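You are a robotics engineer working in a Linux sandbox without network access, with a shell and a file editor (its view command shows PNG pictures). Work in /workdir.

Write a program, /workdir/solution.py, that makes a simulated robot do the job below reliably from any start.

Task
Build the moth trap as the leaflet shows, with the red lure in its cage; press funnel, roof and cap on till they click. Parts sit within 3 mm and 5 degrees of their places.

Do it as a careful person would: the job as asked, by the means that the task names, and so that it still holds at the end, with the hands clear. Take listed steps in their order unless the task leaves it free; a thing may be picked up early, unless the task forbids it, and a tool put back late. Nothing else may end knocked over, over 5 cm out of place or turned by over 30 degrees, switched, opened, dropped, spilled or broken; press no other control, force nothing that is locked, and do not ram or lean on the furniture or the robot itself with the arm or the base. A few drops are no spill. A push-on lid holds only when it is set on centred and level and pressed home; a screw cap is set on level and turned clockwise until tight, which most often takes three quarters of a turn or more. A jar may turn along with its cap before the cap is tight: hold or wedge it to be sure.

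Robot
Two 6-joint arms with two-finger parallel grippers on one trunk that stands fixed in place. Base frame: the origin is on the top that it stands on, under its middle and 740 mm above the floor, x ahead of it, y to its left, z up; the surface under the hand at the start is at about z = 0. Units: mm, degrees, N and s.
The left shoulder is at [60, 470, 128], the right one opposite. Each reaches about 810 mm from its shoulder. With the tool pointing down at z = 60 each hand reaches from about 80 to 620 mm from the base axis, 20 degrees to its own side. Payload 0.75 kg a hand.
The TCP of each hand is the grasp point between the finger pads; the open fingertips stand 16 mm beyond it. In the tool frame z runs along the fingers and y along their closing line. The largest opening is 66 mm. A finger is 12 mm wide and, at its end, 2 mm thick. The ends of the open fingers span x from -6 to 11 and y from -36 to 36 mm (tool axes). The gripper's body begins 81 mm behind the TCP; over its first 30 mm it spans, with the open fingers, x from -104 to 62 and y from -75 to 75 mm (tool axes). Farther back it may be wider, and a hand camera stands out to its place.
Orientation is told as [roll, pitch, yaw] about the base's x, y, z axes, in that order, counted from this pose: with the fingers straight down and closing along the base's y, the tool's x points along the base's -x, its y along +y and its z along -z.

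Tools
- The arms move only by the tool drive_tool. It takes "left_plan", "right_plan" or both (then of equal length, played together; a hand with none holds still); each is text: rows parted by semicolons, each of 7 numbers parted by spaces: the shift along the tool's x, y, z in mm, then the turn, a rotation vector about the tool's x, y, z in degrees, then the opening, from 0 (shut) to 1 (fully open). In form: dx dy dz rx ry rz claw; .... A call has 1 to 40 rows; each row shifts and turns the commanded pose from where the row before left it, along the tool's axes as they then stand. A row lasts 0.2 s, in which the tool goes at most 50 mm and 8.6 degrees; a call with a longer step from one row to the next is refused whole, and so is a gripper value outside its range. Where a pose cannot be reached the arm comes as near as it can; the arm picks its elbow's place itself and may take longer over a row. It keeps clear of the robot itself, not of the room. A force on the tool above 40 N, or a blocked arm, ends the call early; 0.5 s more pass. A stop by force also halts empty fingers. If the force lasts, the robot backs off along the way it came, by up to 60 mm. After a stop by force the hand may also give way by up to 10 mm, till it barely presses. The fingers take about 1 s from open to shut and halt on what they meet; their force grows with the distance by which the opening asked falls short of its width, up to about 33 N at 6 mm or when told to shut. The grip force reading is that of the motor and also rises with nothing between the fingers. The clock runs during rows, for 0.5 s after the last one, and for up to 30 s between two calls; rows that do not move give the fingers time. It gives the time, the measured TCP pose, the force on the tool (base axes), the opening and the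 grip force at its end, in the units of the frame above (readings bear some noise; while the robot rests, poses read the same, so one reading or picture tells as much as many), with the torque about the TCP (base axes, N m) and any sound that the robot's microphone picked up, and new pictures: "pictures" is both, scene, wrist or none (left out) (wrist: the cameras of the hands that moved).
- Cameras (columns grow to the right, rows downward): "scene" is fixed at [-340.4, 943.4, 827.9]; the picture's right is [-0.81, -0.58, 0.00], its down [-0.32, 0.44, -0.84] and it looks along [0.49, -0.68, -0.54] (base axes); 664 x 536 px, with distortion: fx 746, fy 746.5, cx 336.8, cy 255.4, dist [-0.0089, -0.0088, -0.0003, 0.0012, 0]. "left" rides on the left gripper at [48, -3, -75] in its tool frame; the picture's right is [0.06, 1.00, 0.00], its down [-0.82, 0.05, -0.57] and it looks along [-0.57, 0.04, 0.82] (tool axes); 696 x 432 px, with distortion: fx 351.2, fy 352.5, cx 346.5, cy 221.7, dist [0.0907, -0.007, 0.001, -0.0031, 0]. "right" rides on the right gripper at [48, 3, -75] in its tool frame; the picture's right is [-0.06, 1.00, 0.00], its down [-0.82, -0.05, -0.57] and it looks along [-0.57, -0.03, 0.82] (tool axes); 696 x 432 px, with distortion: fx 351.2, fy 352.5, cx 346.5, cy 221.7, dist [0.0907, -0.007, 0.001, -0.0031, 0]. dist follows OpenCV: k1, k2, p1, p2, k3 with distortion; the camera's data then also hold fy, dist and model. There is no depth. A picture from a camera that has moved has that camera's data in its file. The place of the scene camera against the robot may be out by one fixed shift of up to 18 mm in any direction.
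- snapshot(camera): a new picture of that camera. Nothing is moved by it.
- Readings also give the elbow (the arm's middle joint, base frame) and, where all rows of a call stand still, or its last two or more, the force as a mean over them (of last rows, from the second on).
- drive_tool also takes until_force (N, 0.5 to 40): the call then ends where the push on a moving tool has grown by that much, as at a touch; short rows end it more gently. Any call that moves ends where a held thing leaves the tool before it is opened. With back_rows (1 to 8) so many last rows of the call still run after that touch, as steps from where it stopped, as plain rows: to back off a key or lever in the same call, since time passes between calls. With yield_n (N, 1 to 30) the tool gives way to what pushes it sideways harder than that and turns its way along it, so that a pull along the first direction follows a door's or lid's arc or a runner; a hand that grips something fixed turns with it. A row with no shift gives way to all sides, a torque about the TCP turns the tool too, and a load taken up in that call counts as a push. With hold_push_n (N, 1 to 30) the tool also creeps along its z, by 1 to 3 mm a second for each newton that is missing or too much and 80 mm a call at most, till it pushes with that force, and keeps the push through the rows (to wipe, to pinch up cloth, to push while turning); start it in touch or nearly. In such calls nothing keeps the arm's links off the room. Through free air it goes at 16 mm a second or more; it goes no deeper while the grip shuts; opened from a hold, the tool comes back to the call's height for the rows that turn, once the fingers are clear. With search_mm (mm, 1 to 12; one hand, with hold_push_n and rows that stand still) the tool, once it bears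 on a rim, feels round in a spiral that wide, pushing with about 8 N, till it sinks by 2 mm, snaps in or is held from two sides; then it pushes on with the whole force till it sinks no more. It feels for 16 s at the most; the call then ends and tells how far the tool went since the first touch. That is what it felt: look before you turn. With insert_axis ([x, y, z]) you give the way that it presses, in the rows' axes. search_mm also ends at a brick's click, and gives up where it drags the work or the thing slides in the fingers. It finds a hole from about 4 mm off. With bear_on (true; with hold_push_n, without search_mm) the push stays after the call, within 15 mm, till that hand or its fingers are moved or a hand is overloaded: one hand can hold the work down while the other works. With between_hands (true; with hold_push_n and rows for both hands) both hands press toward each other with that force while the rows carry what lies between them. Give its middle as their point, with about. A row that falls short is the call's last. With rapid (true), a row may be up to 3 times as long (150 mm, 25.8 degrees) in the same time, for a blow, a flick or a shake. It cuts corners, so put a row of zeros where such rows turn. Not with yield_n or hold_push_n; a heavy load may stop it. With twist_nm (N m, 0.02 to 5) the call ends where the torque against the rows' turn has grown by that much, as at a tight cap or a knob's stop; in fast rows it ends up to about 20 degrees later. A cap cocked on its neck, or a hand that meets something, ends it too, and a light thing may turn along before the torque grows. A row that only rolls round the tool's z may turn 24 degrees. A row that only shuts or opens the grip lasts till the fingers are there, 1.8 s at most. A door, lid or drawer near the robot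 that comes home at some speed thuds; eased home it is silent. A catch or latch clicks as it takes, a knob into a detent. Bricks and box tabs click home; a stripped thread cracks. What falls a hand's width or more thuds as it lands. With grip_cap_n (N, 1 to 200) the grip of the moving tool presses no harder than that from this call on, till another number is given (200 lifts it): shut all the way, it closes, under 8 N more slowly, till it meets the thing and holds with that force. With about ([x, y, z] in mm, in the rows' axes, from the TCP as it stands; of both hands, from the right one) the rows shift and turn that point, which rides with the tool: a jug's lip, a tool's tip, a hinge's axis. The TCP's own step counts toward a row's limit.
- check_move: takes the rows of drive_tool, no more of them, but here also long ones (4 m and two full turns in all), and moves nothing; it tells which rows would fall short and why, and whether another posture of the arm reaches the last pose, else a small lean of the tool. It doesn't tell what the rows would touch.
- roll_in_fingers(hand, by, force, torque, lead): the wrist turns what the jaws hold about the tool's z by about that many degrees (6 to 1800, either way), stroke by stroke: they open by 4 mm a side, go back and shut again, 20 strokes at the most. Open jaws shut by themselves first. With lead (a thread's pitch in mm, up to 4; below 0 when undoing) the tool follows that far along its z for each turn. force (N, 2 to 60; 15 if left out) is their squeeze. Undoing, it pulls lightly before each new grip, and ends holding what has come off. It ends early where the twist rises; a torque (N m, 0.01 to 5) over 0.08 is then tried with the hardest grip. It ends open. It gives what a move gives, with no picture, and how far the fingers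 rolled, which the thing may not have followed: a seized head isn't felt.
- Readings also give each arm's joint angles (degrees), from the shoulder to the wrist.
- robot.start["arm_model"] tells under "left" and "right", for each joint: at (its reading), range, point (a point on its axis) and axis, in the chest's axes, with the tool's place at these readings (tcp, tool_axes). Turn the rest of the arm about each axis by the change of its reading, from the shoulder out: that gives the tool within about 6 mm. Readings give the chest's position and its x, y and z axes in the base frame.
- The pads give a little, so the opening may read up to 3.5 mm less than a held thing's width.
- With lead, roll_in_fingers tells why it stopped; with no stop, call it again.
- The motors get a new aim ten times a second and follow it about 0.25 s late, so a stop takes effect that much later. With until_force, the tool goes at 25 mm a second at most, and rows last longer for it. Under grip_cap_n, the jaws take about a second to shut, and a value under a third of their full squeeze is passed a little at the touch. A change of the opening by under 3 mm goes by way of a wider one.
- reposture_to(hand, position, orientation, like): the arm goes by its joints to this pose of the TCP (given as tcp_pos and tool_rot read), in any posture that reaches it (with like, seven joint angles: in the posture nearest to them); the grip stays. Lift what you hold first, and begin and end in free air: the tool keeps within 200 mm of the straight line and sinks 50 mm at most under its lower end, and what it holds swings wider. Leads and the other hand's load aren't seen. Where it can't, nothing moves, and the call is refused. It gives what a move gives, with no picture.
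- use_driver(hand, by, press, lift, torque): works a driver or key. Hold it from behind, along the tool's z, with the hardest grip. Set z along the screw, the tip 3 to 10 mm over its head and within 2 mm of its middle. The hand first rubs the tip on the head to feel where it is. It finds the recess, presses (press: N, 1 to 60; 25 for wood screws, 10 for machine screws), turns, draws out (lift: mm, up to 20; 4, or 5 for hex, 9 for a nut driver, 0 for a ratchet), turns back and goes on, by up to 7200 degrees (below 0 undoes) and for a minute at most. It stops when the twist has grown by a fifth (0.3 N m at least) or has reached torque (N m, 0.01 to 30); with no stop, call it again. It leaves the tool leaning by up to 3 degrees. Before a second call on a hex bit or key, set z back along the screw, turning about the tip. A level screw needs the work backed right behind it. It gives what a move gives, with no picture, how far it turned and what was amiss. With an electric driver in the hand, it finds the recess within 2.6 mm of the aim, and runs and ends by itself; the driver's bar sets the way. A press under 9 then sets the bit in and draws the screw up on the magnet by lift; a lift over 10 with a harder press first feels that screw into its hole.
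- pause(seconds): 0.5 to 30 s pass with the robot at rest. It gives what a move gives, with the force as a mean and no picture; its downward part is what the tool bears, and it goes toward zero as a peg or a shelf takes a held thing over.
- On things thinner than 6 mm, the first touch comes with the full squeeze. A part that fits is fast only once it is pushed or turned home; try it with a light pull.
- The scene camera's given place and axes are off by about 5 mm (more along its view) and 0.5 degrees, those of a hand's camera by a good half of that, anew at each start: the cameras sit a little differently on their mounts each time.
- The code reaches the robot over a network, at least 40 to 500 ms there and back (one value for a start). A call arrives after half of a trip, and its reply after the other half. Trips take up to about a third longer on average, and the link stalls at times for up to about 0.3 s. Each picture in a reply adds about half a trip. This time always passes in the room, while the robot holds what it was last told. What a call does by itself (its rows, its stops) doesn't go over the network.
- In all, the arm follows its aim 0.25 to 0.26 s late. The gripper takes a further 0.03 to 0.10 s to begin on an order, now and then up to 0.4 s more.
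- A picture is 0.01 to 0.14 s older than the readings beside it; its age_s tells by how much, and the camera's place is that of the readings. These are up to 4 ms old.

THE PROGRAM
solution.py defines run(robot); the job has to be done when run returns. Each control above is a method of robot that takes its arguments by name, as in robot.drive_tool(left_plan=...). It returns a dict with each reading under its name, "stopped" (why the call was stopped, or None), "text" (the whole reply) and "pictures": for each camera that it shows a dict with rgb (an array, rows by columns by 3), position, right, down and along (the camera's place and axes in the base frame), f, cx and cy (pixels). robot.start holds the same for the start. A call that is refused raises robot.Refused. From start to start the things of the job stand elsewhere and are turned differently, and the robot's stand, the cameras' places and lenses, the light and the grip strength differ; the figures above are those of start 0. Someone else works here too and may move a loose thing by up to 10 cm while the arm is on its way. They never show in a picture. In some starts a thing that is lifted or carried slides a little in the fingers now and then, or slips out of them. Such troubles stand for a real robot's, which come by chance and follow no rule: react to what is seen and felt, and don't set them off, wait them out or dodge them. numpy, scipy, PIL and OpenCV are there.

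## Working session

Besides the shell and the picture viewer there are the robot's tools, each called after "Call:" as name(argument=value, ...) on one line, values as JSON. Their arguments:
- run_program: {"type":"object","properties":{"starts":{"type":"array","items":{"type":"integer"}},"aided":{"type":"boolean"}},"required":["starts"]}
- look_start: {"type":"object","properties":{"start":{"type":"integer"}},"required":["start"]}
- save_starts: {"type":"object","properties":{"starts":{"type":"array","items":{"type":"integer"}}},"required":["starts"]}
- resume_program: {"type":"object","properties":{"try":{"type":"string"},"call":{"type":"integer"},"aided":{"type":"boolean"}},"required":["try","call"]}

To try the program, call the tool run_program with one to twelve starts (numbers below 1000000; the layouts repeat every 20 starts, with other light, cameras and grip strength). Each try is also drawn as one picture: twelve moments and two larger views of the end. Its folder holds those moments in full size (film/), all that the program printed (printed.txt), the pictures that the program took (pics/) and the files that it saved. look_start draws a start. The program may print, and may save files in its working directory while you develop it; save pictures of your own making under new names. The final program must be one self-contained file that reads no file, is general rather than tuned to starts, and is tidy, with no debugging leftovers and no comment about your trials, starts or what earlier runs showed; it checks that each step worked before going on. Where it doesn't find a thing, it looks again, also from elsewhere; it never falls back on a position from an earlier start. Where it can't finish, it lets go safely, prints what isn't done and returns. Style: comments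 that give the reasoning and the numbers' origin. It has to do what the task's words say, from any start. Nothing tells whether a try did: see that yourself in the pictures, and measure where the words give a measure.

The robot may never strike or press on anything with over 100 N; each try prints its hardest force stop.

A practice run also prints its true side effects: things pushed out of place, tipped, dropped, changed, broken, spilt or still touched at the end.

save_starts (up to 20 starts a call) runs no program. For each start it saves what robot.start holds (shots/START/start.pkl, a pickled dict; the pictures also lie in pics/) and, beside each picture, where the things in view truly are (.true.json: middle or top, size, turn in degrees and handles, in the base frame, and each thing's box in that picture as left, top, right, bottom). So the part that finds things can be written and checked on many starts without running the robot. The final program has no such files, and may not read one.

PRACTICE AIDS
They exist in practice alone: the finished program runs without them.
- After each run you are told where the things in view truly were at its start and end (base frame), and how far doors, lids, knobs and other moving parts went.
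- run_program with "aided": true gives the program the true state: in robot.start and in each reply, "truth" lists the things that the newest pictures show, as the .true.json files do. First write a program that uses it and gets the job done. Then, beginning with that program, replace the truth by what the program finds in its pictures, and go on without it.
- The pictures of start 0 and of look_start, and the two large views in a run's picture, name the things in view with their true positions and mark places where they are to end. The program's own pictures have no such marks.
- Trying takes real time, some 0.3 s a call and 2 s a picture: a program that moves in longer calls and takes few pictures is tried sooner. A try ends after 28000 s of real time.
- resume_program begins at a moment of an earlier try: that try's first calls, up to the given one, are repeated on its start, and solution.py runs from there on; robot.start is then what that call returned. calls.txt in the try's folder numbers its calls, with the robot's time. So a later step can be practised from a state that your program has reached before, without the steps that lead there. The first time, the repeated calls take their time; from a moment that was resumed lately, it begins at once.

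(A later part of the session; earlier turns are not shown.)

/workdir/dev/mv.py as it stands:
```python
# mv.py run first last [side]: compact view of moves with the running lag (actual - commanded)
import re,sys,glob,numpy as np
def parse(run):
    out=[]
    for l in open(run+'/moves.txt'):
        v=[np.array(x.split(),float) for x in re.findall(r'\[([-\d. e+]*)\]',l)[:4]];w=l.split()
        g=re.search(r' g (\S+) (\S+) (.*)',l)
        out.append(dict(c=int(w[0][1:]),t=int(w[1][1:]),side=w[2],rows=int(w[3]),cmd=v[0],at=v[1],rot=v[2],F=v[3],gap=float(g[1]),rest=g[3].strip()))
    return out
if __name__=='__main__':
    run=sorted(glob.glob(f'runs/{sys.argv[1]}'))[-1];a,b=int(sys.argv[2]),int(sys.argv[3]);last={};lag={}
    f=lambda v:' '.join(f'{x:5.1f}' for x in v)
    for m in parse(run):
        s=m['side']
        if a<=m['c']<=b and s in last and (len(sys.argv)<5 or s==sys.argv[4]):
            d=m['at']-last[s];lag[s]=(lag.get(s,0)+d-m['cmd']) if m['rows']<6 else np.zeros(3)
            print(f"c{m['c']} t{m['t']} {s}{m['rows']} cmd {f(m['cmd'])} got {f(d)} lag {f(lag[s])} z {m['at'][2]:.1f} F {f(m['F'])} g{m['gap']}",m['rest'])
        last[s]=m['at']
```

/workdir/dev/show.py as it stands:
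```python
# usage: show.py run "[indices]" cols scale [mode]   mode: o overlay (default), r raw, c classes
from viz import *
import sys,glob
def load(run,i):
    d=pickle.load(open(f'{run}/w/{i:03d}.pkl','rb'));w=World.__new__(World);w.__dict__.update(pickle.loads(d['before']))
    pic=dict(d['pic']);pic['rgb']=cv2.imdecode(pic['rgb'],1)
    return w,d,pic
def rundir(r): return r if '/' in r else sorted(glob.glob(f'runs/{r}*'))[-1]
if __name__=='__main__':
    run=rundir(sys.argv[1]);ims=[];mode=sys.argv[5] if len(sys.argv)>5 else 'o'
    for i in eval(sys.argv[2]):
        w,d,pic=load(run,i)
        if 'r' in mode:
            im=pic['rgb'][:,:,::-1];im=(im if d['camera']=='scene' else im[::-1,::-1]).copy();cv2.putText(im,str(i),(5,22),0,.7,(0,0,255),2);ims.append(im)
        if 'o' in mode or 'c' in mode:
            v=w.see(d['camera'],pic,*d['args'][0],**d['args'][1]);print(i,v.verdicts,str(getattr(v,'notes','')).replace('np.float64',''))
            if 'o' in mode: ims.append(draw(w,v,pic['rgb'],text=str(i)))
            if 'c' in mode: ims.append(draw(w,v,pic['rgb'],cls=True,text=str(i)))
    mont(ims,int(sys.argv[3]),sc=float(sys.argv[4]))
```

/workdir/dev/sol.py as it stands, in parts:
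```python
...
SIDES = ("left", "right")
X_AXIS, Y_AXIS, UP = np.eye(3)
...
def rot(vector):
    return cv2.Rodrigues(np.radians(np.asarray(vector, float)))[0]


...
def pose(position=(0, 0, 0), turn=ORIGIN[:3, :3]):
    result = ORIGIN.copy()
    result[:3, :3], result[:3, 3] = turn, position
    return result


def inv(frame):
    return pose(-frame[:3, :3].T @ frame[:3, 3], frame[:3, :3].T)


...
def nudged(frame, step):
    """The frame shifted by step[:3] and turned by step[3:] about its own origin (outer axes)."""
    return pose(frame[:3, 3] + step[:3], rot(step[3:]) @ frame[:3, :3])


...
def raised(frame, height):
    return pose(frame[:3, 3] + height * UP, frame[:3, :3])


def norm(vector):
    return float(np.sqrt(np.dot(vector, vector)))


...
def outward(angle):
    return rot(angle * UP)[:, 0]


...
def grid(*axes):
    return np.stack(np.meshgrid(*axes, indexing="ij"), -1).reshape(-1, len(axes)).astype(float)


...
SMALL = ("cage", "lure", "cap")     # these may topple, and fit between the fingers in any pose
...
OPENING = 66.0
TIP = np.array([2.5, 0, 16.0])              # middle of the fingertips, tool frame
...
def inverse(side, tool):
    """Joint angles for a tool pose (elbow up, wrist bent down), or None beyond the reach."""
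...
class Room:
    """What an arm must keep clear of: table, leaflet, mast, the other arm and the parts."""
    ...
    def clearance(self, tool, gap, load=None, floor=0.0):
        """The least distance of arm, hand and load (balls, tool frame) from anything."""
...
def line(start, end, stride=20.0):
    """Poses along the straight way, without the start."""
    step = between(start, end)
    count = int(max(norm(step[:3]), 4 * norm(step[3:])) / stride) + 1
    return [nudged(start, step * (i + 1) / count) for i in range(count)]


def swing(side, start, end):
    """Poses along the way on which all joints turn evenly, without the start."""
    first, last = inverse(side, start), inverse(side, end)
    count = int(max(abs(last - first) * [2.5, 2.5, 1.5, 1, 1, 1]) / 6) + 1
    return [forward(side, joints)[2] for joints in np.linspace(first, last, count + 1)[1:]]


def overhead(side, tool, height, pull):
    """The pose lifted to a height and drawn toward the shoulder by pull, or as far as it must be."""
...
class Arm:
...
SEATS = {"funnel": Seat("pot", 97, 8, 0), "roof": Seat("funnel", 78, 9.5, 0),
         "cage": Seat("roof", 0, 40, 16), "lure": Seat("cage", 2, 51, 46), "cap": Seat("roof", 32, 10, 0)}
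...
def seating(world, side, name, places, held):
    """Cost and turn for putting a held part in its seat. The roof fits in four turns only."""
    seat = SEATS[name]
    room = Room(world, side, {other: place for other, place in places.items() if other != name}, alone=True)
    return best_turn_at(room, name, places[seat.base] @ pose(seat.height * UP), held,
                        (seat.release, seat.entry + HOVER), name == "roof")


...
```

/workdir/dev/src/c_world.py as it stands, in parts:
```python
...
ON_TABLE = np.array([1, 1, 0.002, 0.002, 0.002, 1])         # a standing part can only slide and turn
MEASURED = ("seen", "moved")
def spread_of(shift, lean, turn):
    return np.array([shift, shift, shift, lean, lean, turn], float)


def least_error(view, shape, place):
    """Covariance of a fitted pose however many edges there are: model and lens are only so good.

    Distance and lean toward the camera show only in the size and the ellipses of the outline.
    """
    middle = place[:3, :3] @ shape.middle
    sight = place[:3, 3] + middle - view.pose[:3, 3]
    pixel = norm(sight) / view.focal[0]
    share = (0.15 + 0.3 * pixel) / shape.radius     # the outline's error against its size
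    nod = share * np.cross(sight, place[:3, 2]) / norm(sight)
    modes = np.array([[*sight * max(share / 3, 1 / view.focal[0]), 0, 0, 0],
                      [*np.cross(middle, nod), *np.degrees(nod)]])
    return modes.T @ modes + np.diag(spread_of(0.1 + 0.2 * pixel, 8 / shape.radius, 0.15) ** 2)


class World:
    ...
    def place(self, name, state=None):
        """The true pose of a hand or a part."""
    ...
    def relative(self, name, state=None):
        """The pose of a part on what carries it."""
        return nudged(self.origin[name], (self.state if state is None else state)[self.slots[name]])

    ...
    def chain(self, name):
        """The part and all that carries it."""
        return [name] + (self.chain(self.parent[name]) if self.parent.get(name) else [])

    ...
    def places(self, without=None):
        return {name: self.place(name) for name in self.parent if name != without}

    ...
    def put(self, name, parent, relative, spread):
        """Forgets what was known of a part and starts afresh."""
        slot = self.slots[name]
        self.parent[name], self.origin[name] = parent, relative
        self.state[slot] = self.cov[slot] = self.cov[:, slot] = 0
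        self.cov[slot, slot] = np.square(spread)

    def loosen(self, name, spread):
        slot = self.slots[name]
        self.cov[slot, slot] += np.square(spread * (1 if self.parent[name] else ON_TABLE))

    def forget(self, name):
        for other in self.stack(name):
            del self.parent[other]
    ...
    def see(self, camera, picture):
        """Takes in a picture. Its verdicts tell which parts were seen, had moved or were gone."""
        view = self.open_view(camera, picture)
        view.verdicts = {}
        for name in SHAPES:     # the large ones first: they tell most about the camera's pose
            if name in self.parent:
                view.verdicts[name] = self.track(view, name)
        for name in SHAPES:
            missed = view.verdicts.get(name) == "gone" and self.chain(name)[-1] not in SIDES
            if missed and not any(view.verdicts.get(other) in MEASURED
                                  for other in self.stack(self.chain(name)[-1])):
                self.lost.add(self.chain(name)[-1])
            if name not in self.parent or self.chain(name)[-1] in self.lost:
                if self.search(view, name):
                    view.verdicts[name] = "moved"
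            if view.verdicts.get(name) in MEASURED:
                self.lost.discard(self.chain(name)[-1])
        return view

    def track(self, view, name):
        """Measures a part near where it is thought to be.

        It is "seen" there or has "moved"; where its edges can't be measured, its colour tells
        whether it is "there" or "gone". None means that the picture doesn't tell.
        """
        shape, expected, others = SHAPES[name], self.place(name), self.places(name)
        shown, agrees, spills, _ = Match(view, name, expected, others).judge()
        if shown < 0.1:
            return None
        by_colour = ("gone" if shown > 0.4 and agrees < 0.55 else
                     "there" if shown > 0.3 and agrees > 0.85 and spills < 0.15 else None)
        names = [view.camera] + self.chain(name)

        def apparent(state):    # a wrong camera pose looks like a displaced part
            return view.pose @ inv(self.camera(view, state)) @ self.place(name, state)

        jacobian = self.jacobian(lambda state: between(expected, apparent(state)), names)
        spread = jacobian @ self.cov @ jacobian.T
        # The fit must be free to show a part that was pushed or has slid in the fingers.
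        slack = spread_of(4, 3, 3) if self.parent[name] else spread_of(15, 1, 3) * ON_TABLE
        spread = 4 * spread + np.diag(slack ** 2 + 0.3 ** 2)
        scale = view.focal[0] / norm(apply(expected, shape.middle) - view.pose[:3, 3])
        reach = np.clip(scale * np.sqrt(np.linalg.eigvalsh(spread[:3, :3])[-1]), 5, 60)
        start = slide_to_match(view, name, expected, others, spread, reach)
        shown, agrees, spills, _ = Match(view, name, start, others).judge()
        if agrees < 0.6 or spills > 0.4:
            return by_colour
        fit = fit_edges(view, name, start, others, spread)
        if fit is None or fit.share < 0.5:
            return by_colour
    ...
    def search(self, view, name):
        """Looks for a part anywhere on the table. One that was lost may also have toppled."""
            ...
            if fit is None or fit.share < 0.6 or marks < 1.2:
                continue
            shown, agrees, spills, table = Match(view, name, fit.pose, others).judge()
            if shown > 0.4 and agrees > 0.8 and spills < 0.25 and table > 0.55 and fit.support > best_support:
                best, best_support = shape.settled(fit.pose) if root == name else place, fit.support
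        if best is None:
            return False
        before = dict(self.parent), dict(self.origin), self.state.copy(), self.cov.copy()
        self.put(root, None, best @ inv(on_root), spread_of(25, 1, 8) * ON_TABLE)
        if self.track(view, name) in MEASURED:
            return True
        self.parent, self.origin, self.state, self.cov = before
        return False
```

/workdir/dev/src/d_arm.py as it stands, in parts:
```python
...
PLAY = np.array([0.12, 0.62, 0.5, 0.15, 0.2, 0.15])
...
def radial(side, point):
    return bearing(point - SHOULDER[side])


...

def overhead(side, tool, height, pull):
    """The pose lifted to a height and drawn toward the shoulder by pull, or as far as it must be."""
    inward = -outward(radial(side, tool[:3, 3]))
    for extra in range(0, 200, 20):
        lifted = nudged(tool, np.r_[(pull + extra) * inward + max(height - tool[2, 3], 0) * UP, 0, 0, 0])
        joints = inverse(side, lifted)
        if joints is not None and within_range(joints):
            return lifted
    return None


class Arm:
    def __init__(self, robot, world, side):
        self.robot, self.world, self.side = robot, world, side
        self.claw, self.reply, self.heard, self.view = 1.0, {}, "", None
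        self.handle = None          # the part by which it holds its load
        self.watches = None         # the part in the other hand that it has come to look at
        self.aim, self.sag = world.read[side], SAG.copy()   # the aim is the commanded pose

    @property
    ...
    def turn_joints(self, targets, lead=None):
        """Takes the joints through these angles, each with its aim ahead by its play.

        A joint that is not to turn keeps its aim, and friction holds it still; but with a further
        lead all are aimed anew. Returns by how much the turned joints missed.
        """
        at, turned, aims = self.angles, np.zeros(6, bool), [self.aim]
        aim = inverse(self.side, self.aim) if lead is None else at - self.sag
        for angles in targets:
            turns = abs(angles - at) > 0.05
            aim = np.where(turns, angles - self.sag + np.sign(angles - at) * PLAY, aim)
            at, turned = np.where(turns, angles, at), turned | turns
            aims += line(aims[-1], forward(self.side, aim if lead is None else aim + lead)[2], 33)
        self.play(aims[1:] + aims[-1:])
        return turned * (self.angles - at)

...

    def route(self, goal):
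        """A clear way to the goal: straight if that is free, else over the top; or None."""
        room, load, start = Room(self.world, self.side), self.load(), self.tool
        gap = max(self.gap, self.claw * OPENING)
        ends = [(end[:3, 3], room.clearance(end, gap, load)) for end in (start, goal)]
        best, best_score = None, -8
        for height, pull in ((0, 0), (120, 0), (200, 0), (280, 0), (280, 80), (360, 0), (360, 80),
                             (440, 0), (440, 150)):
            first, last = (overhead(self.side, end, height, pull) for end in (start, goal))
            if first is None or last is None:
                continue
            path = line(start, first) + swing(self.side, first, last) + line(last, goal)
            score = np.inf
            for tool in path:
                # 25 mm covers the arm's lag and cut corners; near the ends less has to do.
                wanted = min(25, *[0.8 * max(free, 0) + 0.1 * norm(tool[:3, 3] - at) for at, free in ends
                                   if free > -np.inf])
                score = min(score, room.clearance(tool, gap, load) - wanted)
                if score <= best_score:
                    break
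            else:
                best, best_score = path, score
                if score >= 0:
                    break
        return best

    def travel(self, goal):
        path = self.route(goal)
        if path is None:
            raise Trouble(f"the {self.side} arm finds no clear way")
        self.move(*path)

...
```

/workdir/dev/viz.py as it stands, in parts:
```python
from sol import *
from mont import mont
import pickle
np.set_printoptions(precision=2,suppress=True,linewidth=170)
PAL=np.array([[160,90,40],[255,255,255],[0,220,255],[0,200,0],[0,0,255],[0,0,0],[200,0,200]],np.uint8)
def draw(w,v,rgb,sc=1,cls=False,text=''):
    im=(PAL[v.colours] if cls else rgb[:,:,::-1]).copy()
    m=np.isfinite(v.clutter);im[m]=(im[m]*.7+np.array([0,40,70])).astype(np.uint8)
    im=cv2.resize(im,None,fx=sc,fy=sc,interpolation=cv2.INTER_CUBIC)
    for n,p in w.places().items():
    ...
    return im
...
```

```bash
cd /workdir; export OMP_NUM_THREADS=1; python dev/show.py 020_start9 "[25,26,27,28,29]" 4 0.5 oc | cut -c1-250; grep -n "pot:" runs/020_start9/log.txt | cut -c1-120 | sed -n '1,24p'
```

```text
25 {'pot': None, 'funnel': 'seen', 'roof': 'seen', 'cap': None, 'cage': None, 'lure': None} [('funnel', (0.54), (0.97), (0.06), (0.93), (0.0)), ('roof', (0.18), (1.0), (0.0), (1.0), (0.6))]
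26 {'pot': 'there', 'funnel': 'seen', 'roof': None, 'cap': None, 'cage': None, 'lure': None} [('funnel', (0.94), (1.0), (0.04), (0.9), (6.6))]
27 {'pot': None, 'funnel': 'seen', 'roof': 'seen', 'cap': 'seen', 'cage': None, 'lure': None} [('funnel', (0.87), (0.99), (0.02), (0.92), (4.7)), ('roof', (0.45), (0.94), (0.0), (0.91), (4.0)), ('cap', (1.0), (1.0), (0.34), (0.78), (3.9))]
28 {'pot': None, 'funnel': 'seen', 'roof': None, 'cap': 'seen', 'cage': None, 'lure': 'gone'} [('funnel', (0.97), (1.0), (0.01), (0.93), (0.8)), ('cap', (0.25), (0.98), (0.04), (0.98), (1.0))]
29 {'pot': None, 'funnel': 'seen', 'roof': None, 'cap': None, 'cage': None, 'lure': None} [('funnel', (0.95), (1.0), (0.01), (0.9), (1.5))]
1:  #0 c0 t0 scene pot:m(0,6,-0) roof:m(0,9,0) cap:m(1,5,-0) cage:m(2,1,-1) lure:m(-0,3,-0)
2:  #1 c0 t0 left pot:s(4,3,-0) cap:s(5,2,-0)
3:  #2 c0 t0 right pot:s(-0,1,-0) roof:s(2,1,-0) cap:s(1,-0,-0)
4:  #3 c4 t11 right pot:s(-0,1,-0) roof:s(2,1,-0) cap:s(1,0,-0) lure:s(-1,-1,-0)
6:  #5 c8 t23 right pot:s(-0,3,-0) roof:s(1,2,-0) cap:s(-0,2,-0)
7:  #6 c10 t28 right pot:s(-1,3,-0) funnel:s(-4,3,-0) roof:s(1,2,-0) cap:s(-0,2,-0) cage:s(-0,0,-1) lure:s(-2,2,-0)
8:  #7 c12 t33 left pot:s(1,2,-0) roof:s(2,1,-0) cap:s(1,1,-0) cage:s(1,0,-1) lure:s(0,1,-0)
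9:  #8 c14 t38 left pot:s(3,1,-0) cap:s(3,1,-0) cage:s(2,0,-1) lure:s(2,1,-0)
10:  #9 c16 t44 left pot:s(3,1,-0) funnel:s(1,2,-0)
11:  #10 c18 t50 left pot:s(3,1,-0) funnel:s(1,2,-0) roof:s(2,0,-0) cap:s(2,0,-0) lure:s(1,0,-0)
12:  #11 c19 t50 scene pot:s(2,1,-0) funnel:s(1,2,-0) roof:s(2,0,-0) cap:s(2,0,-0) cage:s(2,-0,-1) lure:s(1,0,-0)
15:  #12 c21 t75 left pot:s(3,1,-0) roof:s(2,0,-0) cap:s(2,0,-0)
17:  #13 c25 t81 left pot:s(3,0,-0) roof:s(2,0,-0) cap:s(2,-0,-0)
19:  #14 c27 t84 left pot:s(3,0,-0) roof:s(2,-0,-0) cap:s(3,-0,-0)
29:  #20 c47 t128 left pot:s(1,1,-0) cage:s(2,-1,-1)
41:  #26 c61 t161 right pot:t(-5,69,-0) funnel:s(2,0,2)
88:  #56 c130 t368 right pot:t(-4,69,-0) funnel:s(2,1,1)
104:  #68 c152 t431 right pot:t(-4,69,-0) funnel:s(2,0,1)
112:  #74 c163 t462 right pot:t(-4,69,-0) funnel:s(2,1,2)
124:  #81 c183 t519 scene pot:m(2,1,-0) funnel:s(3,2,-0) roof:s(3,1,-0) cap:s(3,0,-0) cage:s(2,0,-1) lure:m(2,0,-0)
136:  #87 c197 t565 right pot:s(2,1,-0) funnel:s(2,0,1) lure:s(2,0,-0)
137:  #88 c200 t578 right pot:s(2,1,-0) funnel:s(2,1,1) roof:s(3,1,-0) cap:s(3,0,-0)
141:  #90 c205 t584 right pot:s(2,1,-0) funnel:s(2,0,1) roof:s(3,1,-0) cap:s(3,0,-0)
150:  #92 c220 t605 right pot:s(3,1,-0) funnel:s(2,1,1) roof:s(3,1,-0) cap:s(3,0,-0)
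```

View /workdir/dev/v/a.png

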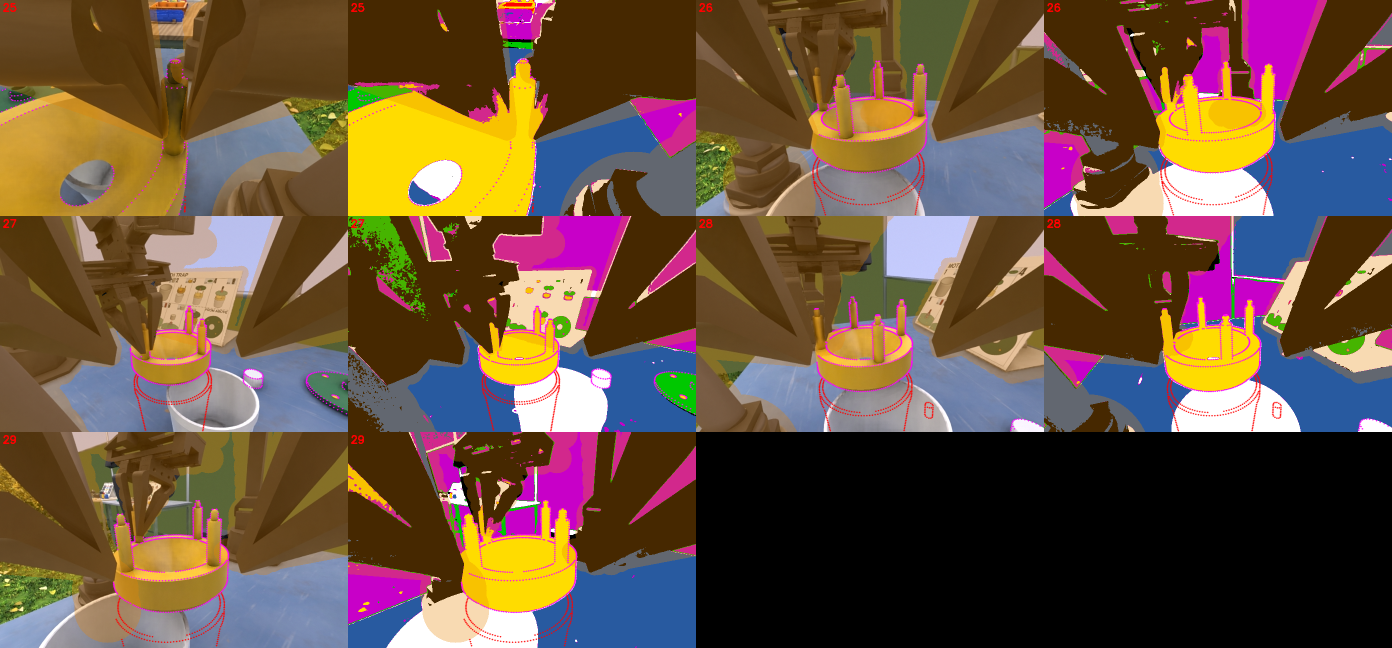

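```bash
cd /workdir; export OMP_NUM_THREADS=1; cat > dev/t20.py <<'EOF'
from show import *
w,d,pic=load(rundir('020_start7'),88);w.see(d['camera'],pic)
arm=Arm(None,w,'left');arm.claw=0;arm.handle='cap';name='cap';seat=SEATS[name]
turn=seating(w,'left',name,w.places(),w.relative(name))[1]
goal=raised(w.place(seat.base)@pose(seat.height*UP,rot(turn*UP))@inv(w.relative(name)),40)
room=Room(w,'left');load_=arm.load();start=arm.tool
print(start[:3,3],inverse('left',start),goal[:3,3],inverse('left',goal),[room.clearance(e,arm.gap,load_) for e in (start,goal)])
for h,p in ((0,0),(120,0),(200,0),(280,0),(280,80),(360,0),(360,80),(440,0),(440,150)):
    f,l=(overhead('left',e,h,p) for e in (start,goal))
    if f is None or l is None: print(h,p,f is None,l is None);continue
    path=line(start,f)+swing('left',f,l)+line(l,goal)
    print(h,p,f[:3,3],np.array([room.clearance(t,arm.gap,load_) for t in path]).round(0))
EOF
python dev/t20.py; for p in funnel roof cap pot; do for s in 1 3 5 7 8 9; do python dev/replay.py 020_start$s $p 14 | sed 's/np.float64//g' | grep moved | sed "s/^/$s $p /" | cut -c1-130; done; done
```

```text
[488.45 111.54  47.48] [39.83 48.06 48.92  0.24 83.71 37.  ] [341.64 123.42 269.61] [ 50.88  19.87  54.7    0.06 105.72   4.24] [np.float64(10.344488123676996), np.float64(19.634861404346776)]
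0 0 [488.45 111.54  47.48] [ 10.   1. -11.  -0.  -0.  -7. -12.  -6.  -5.   1.  -1.   3.  20.  20.]
120 0 [488.45 111.54 120.  ] [ 9.  9. 11. 22. 25. 24. 16.  4.  0. -4. -1. 10.  3. -0.  8. 20. 20.]
200 0 [457.78 137.21 200.  ] [ 6.  1.  3. 18. 23. 24. 21. 18.  3.  8. 15. 19. 10.  3. 11. 20. 20.]
280 0 [411.76 175.71 280.  ] [ 4. -3. -4. 11. 10.  9.  8.  7. -1. 16. 25. 25. 42. 42. 36. 30. 29. 29. 29. 20.]
280 80 [411.76 175.71 280.  ] [ 4. -3. -4. 11. 10.  9.  8.  7. -1. 16. 25. 25. 42. 44. 45. 41. 39. 38. 38. 39. 41. 45. 43. 39. 28. 23. 21. 20.]
360 0 [350.4  227.04 360.  ] [  2.  -5. -10.   5.   2.  -0.  -3.  -5.  -4.   0.  16.  25.  25.  40.  57.  73.  89. 106. 123. 122. 119. 116. 114. 112. 112.  95.  79.  64.  49.  34.  20.]
360 80 [350.4  227.04 360.  ] [  2.  -5. -10.   5.   2.  -0.  -3.  -5.  -4.   0.  16.  25.  25.  40.  57.  73.  89. 106. 123. 123. 121. 119. 118. 117. 118. 102.  86.  71.  58.  45.  32.  20.]
440 0 True True
440 150 True True
1 funnel 23 own moved ((0.56), (0.94), (0.06), (0.83), (50.7)) [27.1  55.43 61.44] [-15.17  -0.47 -55.25] 0.56
8 funnel 20 own moved ((0.4), (0.95), (0.13), (0.73), (31.4)) [ 15.45 -57.13  67.08] [-14.66   1.14 -55.38] 0.58
8 funnel 22 oth moved ((0.98), (0.99), (0.12), (0.92), (180.4)) [ 18.82 -53.51  73.17] [-25.89  -0.21 -51.12] 1.65
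1 roof 41 oth moved ((0.9), (0.98), (0.03), (1.0), (43.2)) [13.69  0.59 35.52] [-19.62   0.03 -53.84] 0.72
5 roof 43 oth moved ((0.93), (0.98), (0.09), (0.99), (226.8)) [11.52  1.35 36.1 ] [-19.89   0.14 -53.74] 1.28
8 roof 37 oth moved ((0.92), (0.99), (0.09), (0.93), (53.2)) [14.5   0.72 34.72] [-19.46   0.13 -53.89] 0.84
9 cap 156 oth moved ((0.48), (1.0), (0.15), (0.74), (88.5)) [-1.36  1.83 17.4 ] [-24.13   0.06 -51.97] 1.34
9 cap 158 oth moved ((0.8), (0.92), (0.01), (0.98), (54.5)) [ 6.77 -0.1  20.85] [-20.09  -0.46 -53.66] 1.8
9 pot 16 own moved ((0.39), (0.95), (0.06), (0.7), (102.5)) [38.1  46.88 97.48] [-12.18   8.43 -55.35] 8.57
9 pot 17 oth moved ((0.62), (0.96), (0.01), (0.97), (55.5)) [ 37.76  47.58 103.33] [-19.73   8.3  -53.15] 1.21
```

```bash
cd /workdir; export OMP_NUM_THREADS=1; python dev/zoom.py 020_start9 "[(156,'cap'),(158,'cap'),(15,'pot'),(16,'pot'),(17,'pot'),(19,'pot')]" 4 330 oc | cut -c1-150; sed -n '13,30p' runs/020_start9/log.txt | cut -c1-130
```

```text
156 cap moved [0.46 0.99 0.05 0.22] [('cap', (0.48), (1.0), (0.15), (0.74), (94.7))]
158 cap moved [0.79 1.   0.02 0.44] [('cap', (0.79), (0.95), (0.01), (0.97), (77.8))]
15 pot None [0.38 0.96 0.32 0.53] []
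16 pot None [0.38 0.96 0.32 0.53] []
17 pot None [0.48 1.   0.24 0.75] []
19 pot None [0.45 0.97 0.32 0.61] []
   rearrange pot 16.0 7.2 [160.  20.  -0.] [0. 0. 1.]
   plan pot (0.0, 'left', 20, 0, 66.0)
  #12 c21 t75 left pot:s(3,1,-0) roof:s(2,0,-0) cap:s(2,0,-0)
   settle 2 [-0.4  0.5  2.1 -0.  -0.4 -0.3] -1.7
  #13 c25 t81 left pot:s(3,0,-0) roof:s(2,0,-0) cap:s(2,-0,-0)
   settle 0 [ 0.5 -0.9 -1.8 -0.  -0.1  0.2] 2.2
  #14 c27 t84 left pot:s(3,0,-0) roof:s(2,-0,-0) cap:s(3,-0,-0)
   settle 0 [ 0.3 -1.1  0.7 -0.2 -0.1 -0.1] 1.1
   grip True [-0.3  1.1 -0.7  0.2  0.1  0.1] 1.1
  #15 c31 t90 left cap:s(2,-0,-0)
  #16 c32 t90 left cap:s(2,-0,-0)
  #17 c34 t97 right funnel:s(1,1,-0)
  #18 c36 t103 right
  #19 c39 t116 left
   settle 1 [ 0.8  0.6 -1.6  0.2  0.4  0.9] 2.9
   put 3 [-1.2 -0.   0.7  0.5 -0.3 -0.9] 11.2
  #20 c47 t128 left pot:s(1,1,-0) cage:s(2,-1,-1)
STEP funnel
```

View /workdir/dev/v/a.png

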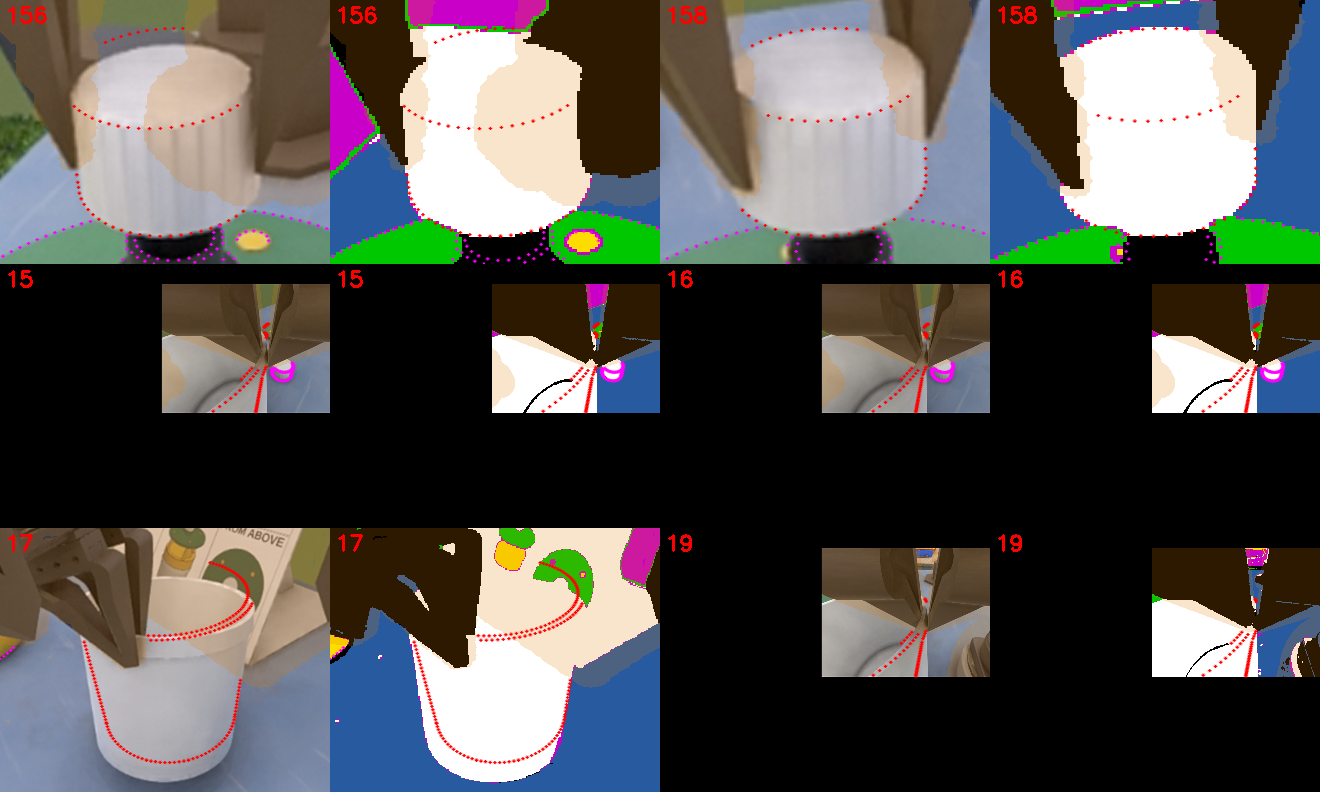

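```bash
cd /workdir; export OMP_NUM_THREADS=1; python dev/mv.py 020_start3 84 120 r | cut -c1-140; grep -h "aim\|dip" runs/020_start*/log.txt | awk '/aim/{printf "\n%s %s %s |",$2,$3,$4} /dip/{printf " %s",$3}' | paste - - -
```

```text
c87 t202 r4 cmd   0.7  -4.0 -16.4 got   0.2   0.2 -31.8 lag  -0.5   4.2 -15.4 z 225.5 F   0.6   8.1   1.9 g40.5 
c88 t203 r3 cmd   0.5   0.5   9.6 got   0.4   0.0   5.6 lag  -0.6   3.7 -19.4 z 231.1 F  -1.0   2.8  -1.7 g40.5 
c89 t204 r2 cmd   0.2  -1.2  -4.4 got   0.7   0.3  -1.1 lag  -0.1   5.2 -16.1 z 230.0 F  -0.1   7.9   1.1 g40.5 
c90 t205 r2 cmd  -0.4   0.3   8.7 got   0.1  -0.6   6.6 lag   0.4   4.3 -18.2 z 236.6 F   0.5   0.8  -2.6 g40.5 
c93 t208 r2 cmd  -0.7  -0.5  -0.4 got  -0.1  -0.5   2.1 lag   1.0   4.3 -15.7 z 238.7 F   0.7   7.8   1.6 g40.5 
c94 t209 r2 cmd  -0.4  -0.5  -0.4 got  -0.8  -2.1   1.2 lag   0.6   2.7 -14.1 z 239.9 F   0.0  -0.8  -2.6 g40.5 
c95 t210 r2 cmd  -0.1   1.3   0.9 got  -0.2   1.3   1.4 lag   0.5   2.7 -13.6 z 241.3 F  -0.2   2.2  -0.5 g40.5 
c96 t211 r2 cmd  -0.1  -1.6  -1.1 got  -0.8  -0.2  -0.7 lag  -0.2   4.1 -13.2 z 240.6 F   0.6   8.3   1.9 g40.5 
c97 t212 r2 cmd   0.5  -0.0  -0.0 got   0.1  -0.2   0.0 lag  -0.6   3.9 -13.2 z 240.6 F   0.2   2.5  -0.6 g40.5 
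c98 t213 r2 cmd   0.5  -0.0  -0.0 got   1.2  -0.9   2.2 lag   0.1   3.0 -11.0 z 242.8 F  -1.1  -2.6  -3.3 g40.5 
c99 t214 r2 cmd  -1.1   0.3   0.1 got   0.0   0.2   0.5 lag   1.2   2.9 -10.6 z 243.3 F  -0.1   1.2  -1.0 g40.5 
c100 t215 r2 cmd  -0.3   0.1   0.1 got   0.1  -0.1   0.0 lag   1.6   2.7 -10.7 z 243.3 F   0.0   1.0  -0.3 g40.5 
c101 t216 r2 cmd  -0.3   0.2   0.2 got  -0.8   0.3   0.8 lag   1.1   2.8 -10.1 z 244.1 F   0.6   5.6   1.7 g40.5 
c102 t217 r2 cmd   1.2  -0.1  -0.0 got   0.3   0.5   0.0 lag   0.2   3.4 -10.1 z 244.1 F   0.9   6.8   2.3 g40.5 
c103 t218 r2 cmd  -0.1  -1.1  -0.7 got  -0.2  -1.6  -2.1 lag   0.1   2.9 -11.5 z 242.0 F   0.5   2.6  -1.4 g40.5 
c104 t219 r2 cmd   0.2   2.3   1.6 got   0.6   2.1   2.5 lag   0.5   2.7 -10.6 z 244.5 F   0.3   3.1   0.1 g40.5 
c105 t220 r2 cmd  -0.8  -2.3  -1.5 got  -0.5  -0.6  -0.2 lag   0.8   4.4  -9.3 z 244.3 F   1.2   5.4   0.8 g40.5 
c106 t221 r2 cmd   1.0  -0.1  -0.0 got   0.8  -1.7  -0.1 lag   0.6   2.8  -9.4 z 244.2 F  -0.5  -2.3  -2.0 g40.5 
c107 t222 r3 cmd   0.6   3.9 -25.7 got  -0.1   2.6 -13.2 lag  -0.1   1.5   3.1 z 231.0 F  -0.1  -2.4   0.7 g40.5 
c108 t224 r3 cmd   0.1   0.4  -2.4 got  -0.1   0.8  -4.5 lag  -0.3   1.9   1.0 z 226.5 F  -0.1  -5.9  -3.0 g40.5 
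c109 t225 r3 cmd   0.1   0.5  -3.2 got   0.2   1.0   0.0 lag  -0.2   2.4   4.2 z 226.5 F   0.7   1.3   1.9 g40.5 
c110 t226 r2 cmd  -0.6   0.2  18.1 got  -0.1  -0.9  12.8 lag   0.3   1.3  -1.1 z 239.3 F  -0.8  -6.6  -1.9 g40.5 
c111 t227 r2 cmd  -1.9  -3.8   6.9 got  -0.6  -0.1  -6.9 lag   1.6   5.0 -14.9 z 232.4 F   1.4   8.0   2.6 g40.5 
c116 t234 r3 cmd   0.4   2.9 -19.0 got  -0.1  -0.7  -2.1 lag   1.1   1.4   2.0 z 230.3 F  -0.2  -4.5  -1.8 g40.5 
c117 t236 r3 cmd   0.0   0.1  -0.8 got   0.0   1.2  -0.2 lag   1.1   2.5   2.6 z 230.1 F  -0.7   0.8   0.4 g40.5 
c118 t237 r3 cmd   0.1   0.7  -4.6 got   0.2   0.5  -4.3 lag   1.2   2.3   2.9 z 225.8 F  -1.1  -3.4  -1.9 g40.5 
c119 t238 r3 cmd   1.2  -4.4  10.5 got   0.2  -0.9  -4.6 lag   0.2   5.8 -12.2 z 221.2 F   0.8   4.8   0.4 g40.5 
c120 t239 r2 cmd   0.9  -0.2 -16.1 got   0.3  -0.5  -1.5 lag  -0.4   5.5   2.4 z 219.7 F  -0.1   4.1   4.5 g40.5 snap
	11 0.28 -8.6 | 2.9 5.8	8 0.49 -4.3 | 5.0
5 0.39 -9.0 | 3.2	7 0.23 -6.8 | 1.0 3.3	6 0.37 -2.5 | 2.3 3.4
6 0.1 -6.7 | 5.3	13 0.91 -14.9 | -1.7 2.8 2.8	0 0.3 -3.9 | -0.9 -0.7 3.6
7 0.55 -7.0 | 5.4	6 0.52 -6.2 | 4.4	1 0.28 -1.6 | 5.5
13 0.56 -1.9 | 4.2	9 0.61 -5.8 | 2.3 2.3 7.4	7 0.53 -3.4 | 1.0 6.1
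5 0.3 -4.5 | 1.0 4.6	8 0.49 -9.3 | 2.4 5.8	6 0.37 -3.1 | 2.3 6.1
6 0.44 -2.4 | 2.7 6.1	10 0.48 -5.7 | 1.6 5.2	12 0.24 -4.0 | 4.9
7 0.33 -2.5 | 2.3 4.2	6 0.52 -10.0 | 0.9 5.6	5 0.48 -4.9 | -0.1 5.5
1 0.3 0.7 | 4.6	8 0.54 -4.5 | 5.6	5 0.49 -7.6 | -0.4 1.4 3.5
3 0.25 -5.5 | 2.8 5.3	2 0.4 -4.3 | 5.3	1 0.21 -6.2 | 1.1 3.8
3 0.31 -2.6 | 1.3 2.7 5.3		
```

```bash
cd /workdir; export OMP_NUM_THREADS=1; python - <<'EOF'
p='/workdir/dev/src/c_world.py';s=open(p).read()
s=s.replace('''def least_error(view''','''def pivoted(spread, lever):
    """The covariance of a pose that shifts by these spreads and turns about a point, lever away."""
    modes = np.diag(spread)
    modes[3:, :3] = np.cross(np.radians(modes[3:, 3:]), lever)
    return modes.T @ modes


def least_error(view''')
s=s.replace('''        self.state[slot] = self.cov[slot] = self.cov[:, slot] = 0
        self.cov[slot, slot] = np.square(spread)

    def loosen(self, name, spread):
        slot = self.slots[name]
        self.cov[slot, slot] += np.square(spread * (1 if self.parent[name] else ON_TABLE))
''','''        self.state[slot] = self.cov[slot] = self.cov[:, slot] = 0
        self.loosen(name, spread)

    def loosen(self, name, spread):
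        """Allows for a part having shifted; in a hand it turns about the pads."""
        slot, parent = self.slots[name], self.parent[name]
        lever = self.relative(name)[:3, 3] - TIP / 2 if parent in SIDES else np.zeros(3)
        self.cov[np.ix_(slot, slot)] += pivoted(spread * (1 if parent else ON_TABLE), lever)
''')
s=s.replace('''        slack = spread_of(4, 3, 3) if self.parent[name] else spread_of(15, 1, 3) * ON_TABLE
        spread = 4 * spread + np.diag(slack ** 2 + 0.3 ** 2)
''','''        slack = spread_of(4, 3, 3) if self.parent[name] else spread_of(15, 1, 3) * ON_TABLE
        spread = 4 * spread + np.diag(slack ** 2 + 0.3 ** 2)
''')
s=s.replace("spread_of(25, 1, 8) * ON_TABLE)\n        if self.track","spread_of(25, 1, 8))\n        if self.track")
s=s.replace('''            if name not in self.parent or self.chain(name)[-1] in self.lost:
                if self.search(view, name):
''','''            # A large part may have been moved far and still cover much of its old place.
            unsure = (name not in SMALL and self.parent.get(name, SIDES[0]) is None
                      and view.verdicts[name] not in (*MEASURED, "hidden"))
            if unsure or name not in self.parent or self.chain(name)[-1] in self.lost:
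                if self.search(view, name):
''')
s=s.replace('''        if shown < 0.1:
            return None
''','''        if shown < 0.1:
            return "hidden"
''')
s=s.replace('''whether it is "there" or "gone". None means that the picture doesn't tell.''','''whether it is "there" or "gone". None means that the picture doesn't tell, though the place
        is not "hidden".''')
open(p,'w').write(s)

p='/workdir/dev/src/d_arm.py';s=open(p).read()
s=s.replace('''        A joint that is not to turn keeps its aim, and friction holds it still; but with a further
        lead all are aimed anew. Returns by how much the turned joints missed.
''','''        A joint that is not to turn is held by its friction: it is aimed where it stands if its play
        is wide, else it keeps its aim. A further lead, for a push, sets all aims anew.
        Returns by how much the turned joints missed.
''')
s=s.replace('''        aim = inverse(self.side, self.aim) if lead is None else at - self.sag
''','''        aim = np.where((PLAY > 0.3) | (lead is not None), at - self.sag, inverse(self.side, self.aim))
''')
a=s.index("def overhead(side");b=s.index("class Arm:")
s=s[:a]+'''def climb(side, tool, clearance):
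    """Poses from this one up to 440 mm. Where straight up is tight or out of reach, a stride also
    goes in, out or aside, or leans the hand outward, which draws the wrist in."""
    path = [tool]
    while path[-1][2, 3] < 440:
        out = outward(radial(side, path[-1][:3, 3]))
        across, best, best_worth = np.cross(UP, out), None, -np.inf
        for penalty, (ahead, aside, lean) in enumerate(((0, 0, 0), (0, 0, 5), (-15, 0, 0), (-15, 0, 5), (0, 15, 0),
                                                       (0, -15, 0), (15, 0, 0), (-35, 0, 0))):
            if best_worth >= 28 - penalty:
                break
            tool = nudged(path[-1], np.r_[20 * UP + ahead * out + aside * across, -lean * across])
            worth = min(clearance(tool), 28) - penalty
            if worth > best_worth:
                best, best_worth = tool, worth
        if best is None:
            break
        path.append(best)
    return path


'''+s[b:]
a=s.index("    def route(self, goal):");b=s.index("    def travel(self, goal):")
s=s[:a]+'''    def ways(self, goal, clearance):
        """Paths to try, the short ones first: up, across and down, and then also drawn in on top."""
        if inverse(self.side, goal) is None or inverse(self.side, self.tool) is None:
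            return
        yield swing(self.side, self.tool, goal)
        climbs = [climb(self.side, end, clearance) for end in (self.tool, goal)]
        for pull, height in grid([0, 100, 200], [120, 200, 280, 360, 440]):
            up, down = ([tool for i, tool in enumerate(poses) if not i or tool[2, 3] < height + 10]
                        for poses in climbs)
            first, last = (pose(-pull * outward(radial(self.side, poses[-1][:3, 3]))) @ poses[-1]
                           for poses in (up, down))
            if clearance(first) > -np.inf and clearance(last) > -np.inf:
                yield (up[1:] + line(up[-1], first) + swing(self.side, first, last) + line(last, down[-1])
                       + down[-2::-1])

    def route(self, goal):
        """A clear way to the goal, or None."""
        room, load = Room(self.world, self.side), self.load()

        def clearance(tool):
            return room.clearance(tool, max(self.gap, self.claw * OPENING), load)

        ends = [(end[:3, 3], clearance(end)) for end in (self.tool, goal)]
        best, best_score = None, -10
        for path in self.ways(goal, clearance):
            score = np.inf
            for tool in path:
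                # 25 mm covers the arm's lag and cut corners; near the ends less has to do.
                wanted = min(25, *[0.8 * max(free, 0) + 0.1 * norm(tool[:3, 3] - at) for at, free in ends
                                   if free > -np.inf])
                score = min(score, clearance(tool) - wanted)
                if score <= best_score:
                    break
            else:
                best, best_score = path, score
                if score >= 0:
                    break
        return best

'''+s[b:]
open(p,'w').write(s)
EOF
grep -n "overhead\|is None:" dev/src/f_job.py; grep -n "hidden\|verdict" dev/src/f_job.py
```

```text
39:            arm.move(overhead(arm.side, arm.tool, 340, 60))
109:            if grasp is None:
280:            if turn is None:
419:        if self.world.leaflet is None:
86:                    verdict = arm.look_from(tool).get(name)
87:                    if verdict == "seen" or verdict == "moved" and arm.look().get(name) == "seen":
366:        verdicts = [arm.look().get(name), other.look().get(name)]
368:            return not any(verdict in MEASURED for verdict in verdicts) and self.lure_shows(arm) is not False
371:            if any(verdict in MEASURED for verdict in verdicts):
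373:            verdicts.append(other.look_from(tool).get(name))
375:        print("   seated", verdicts, off)  # DEV
377:        seen = any(verdict in MEASURED for verdict in verdicts) or not SEATS[name].release
```

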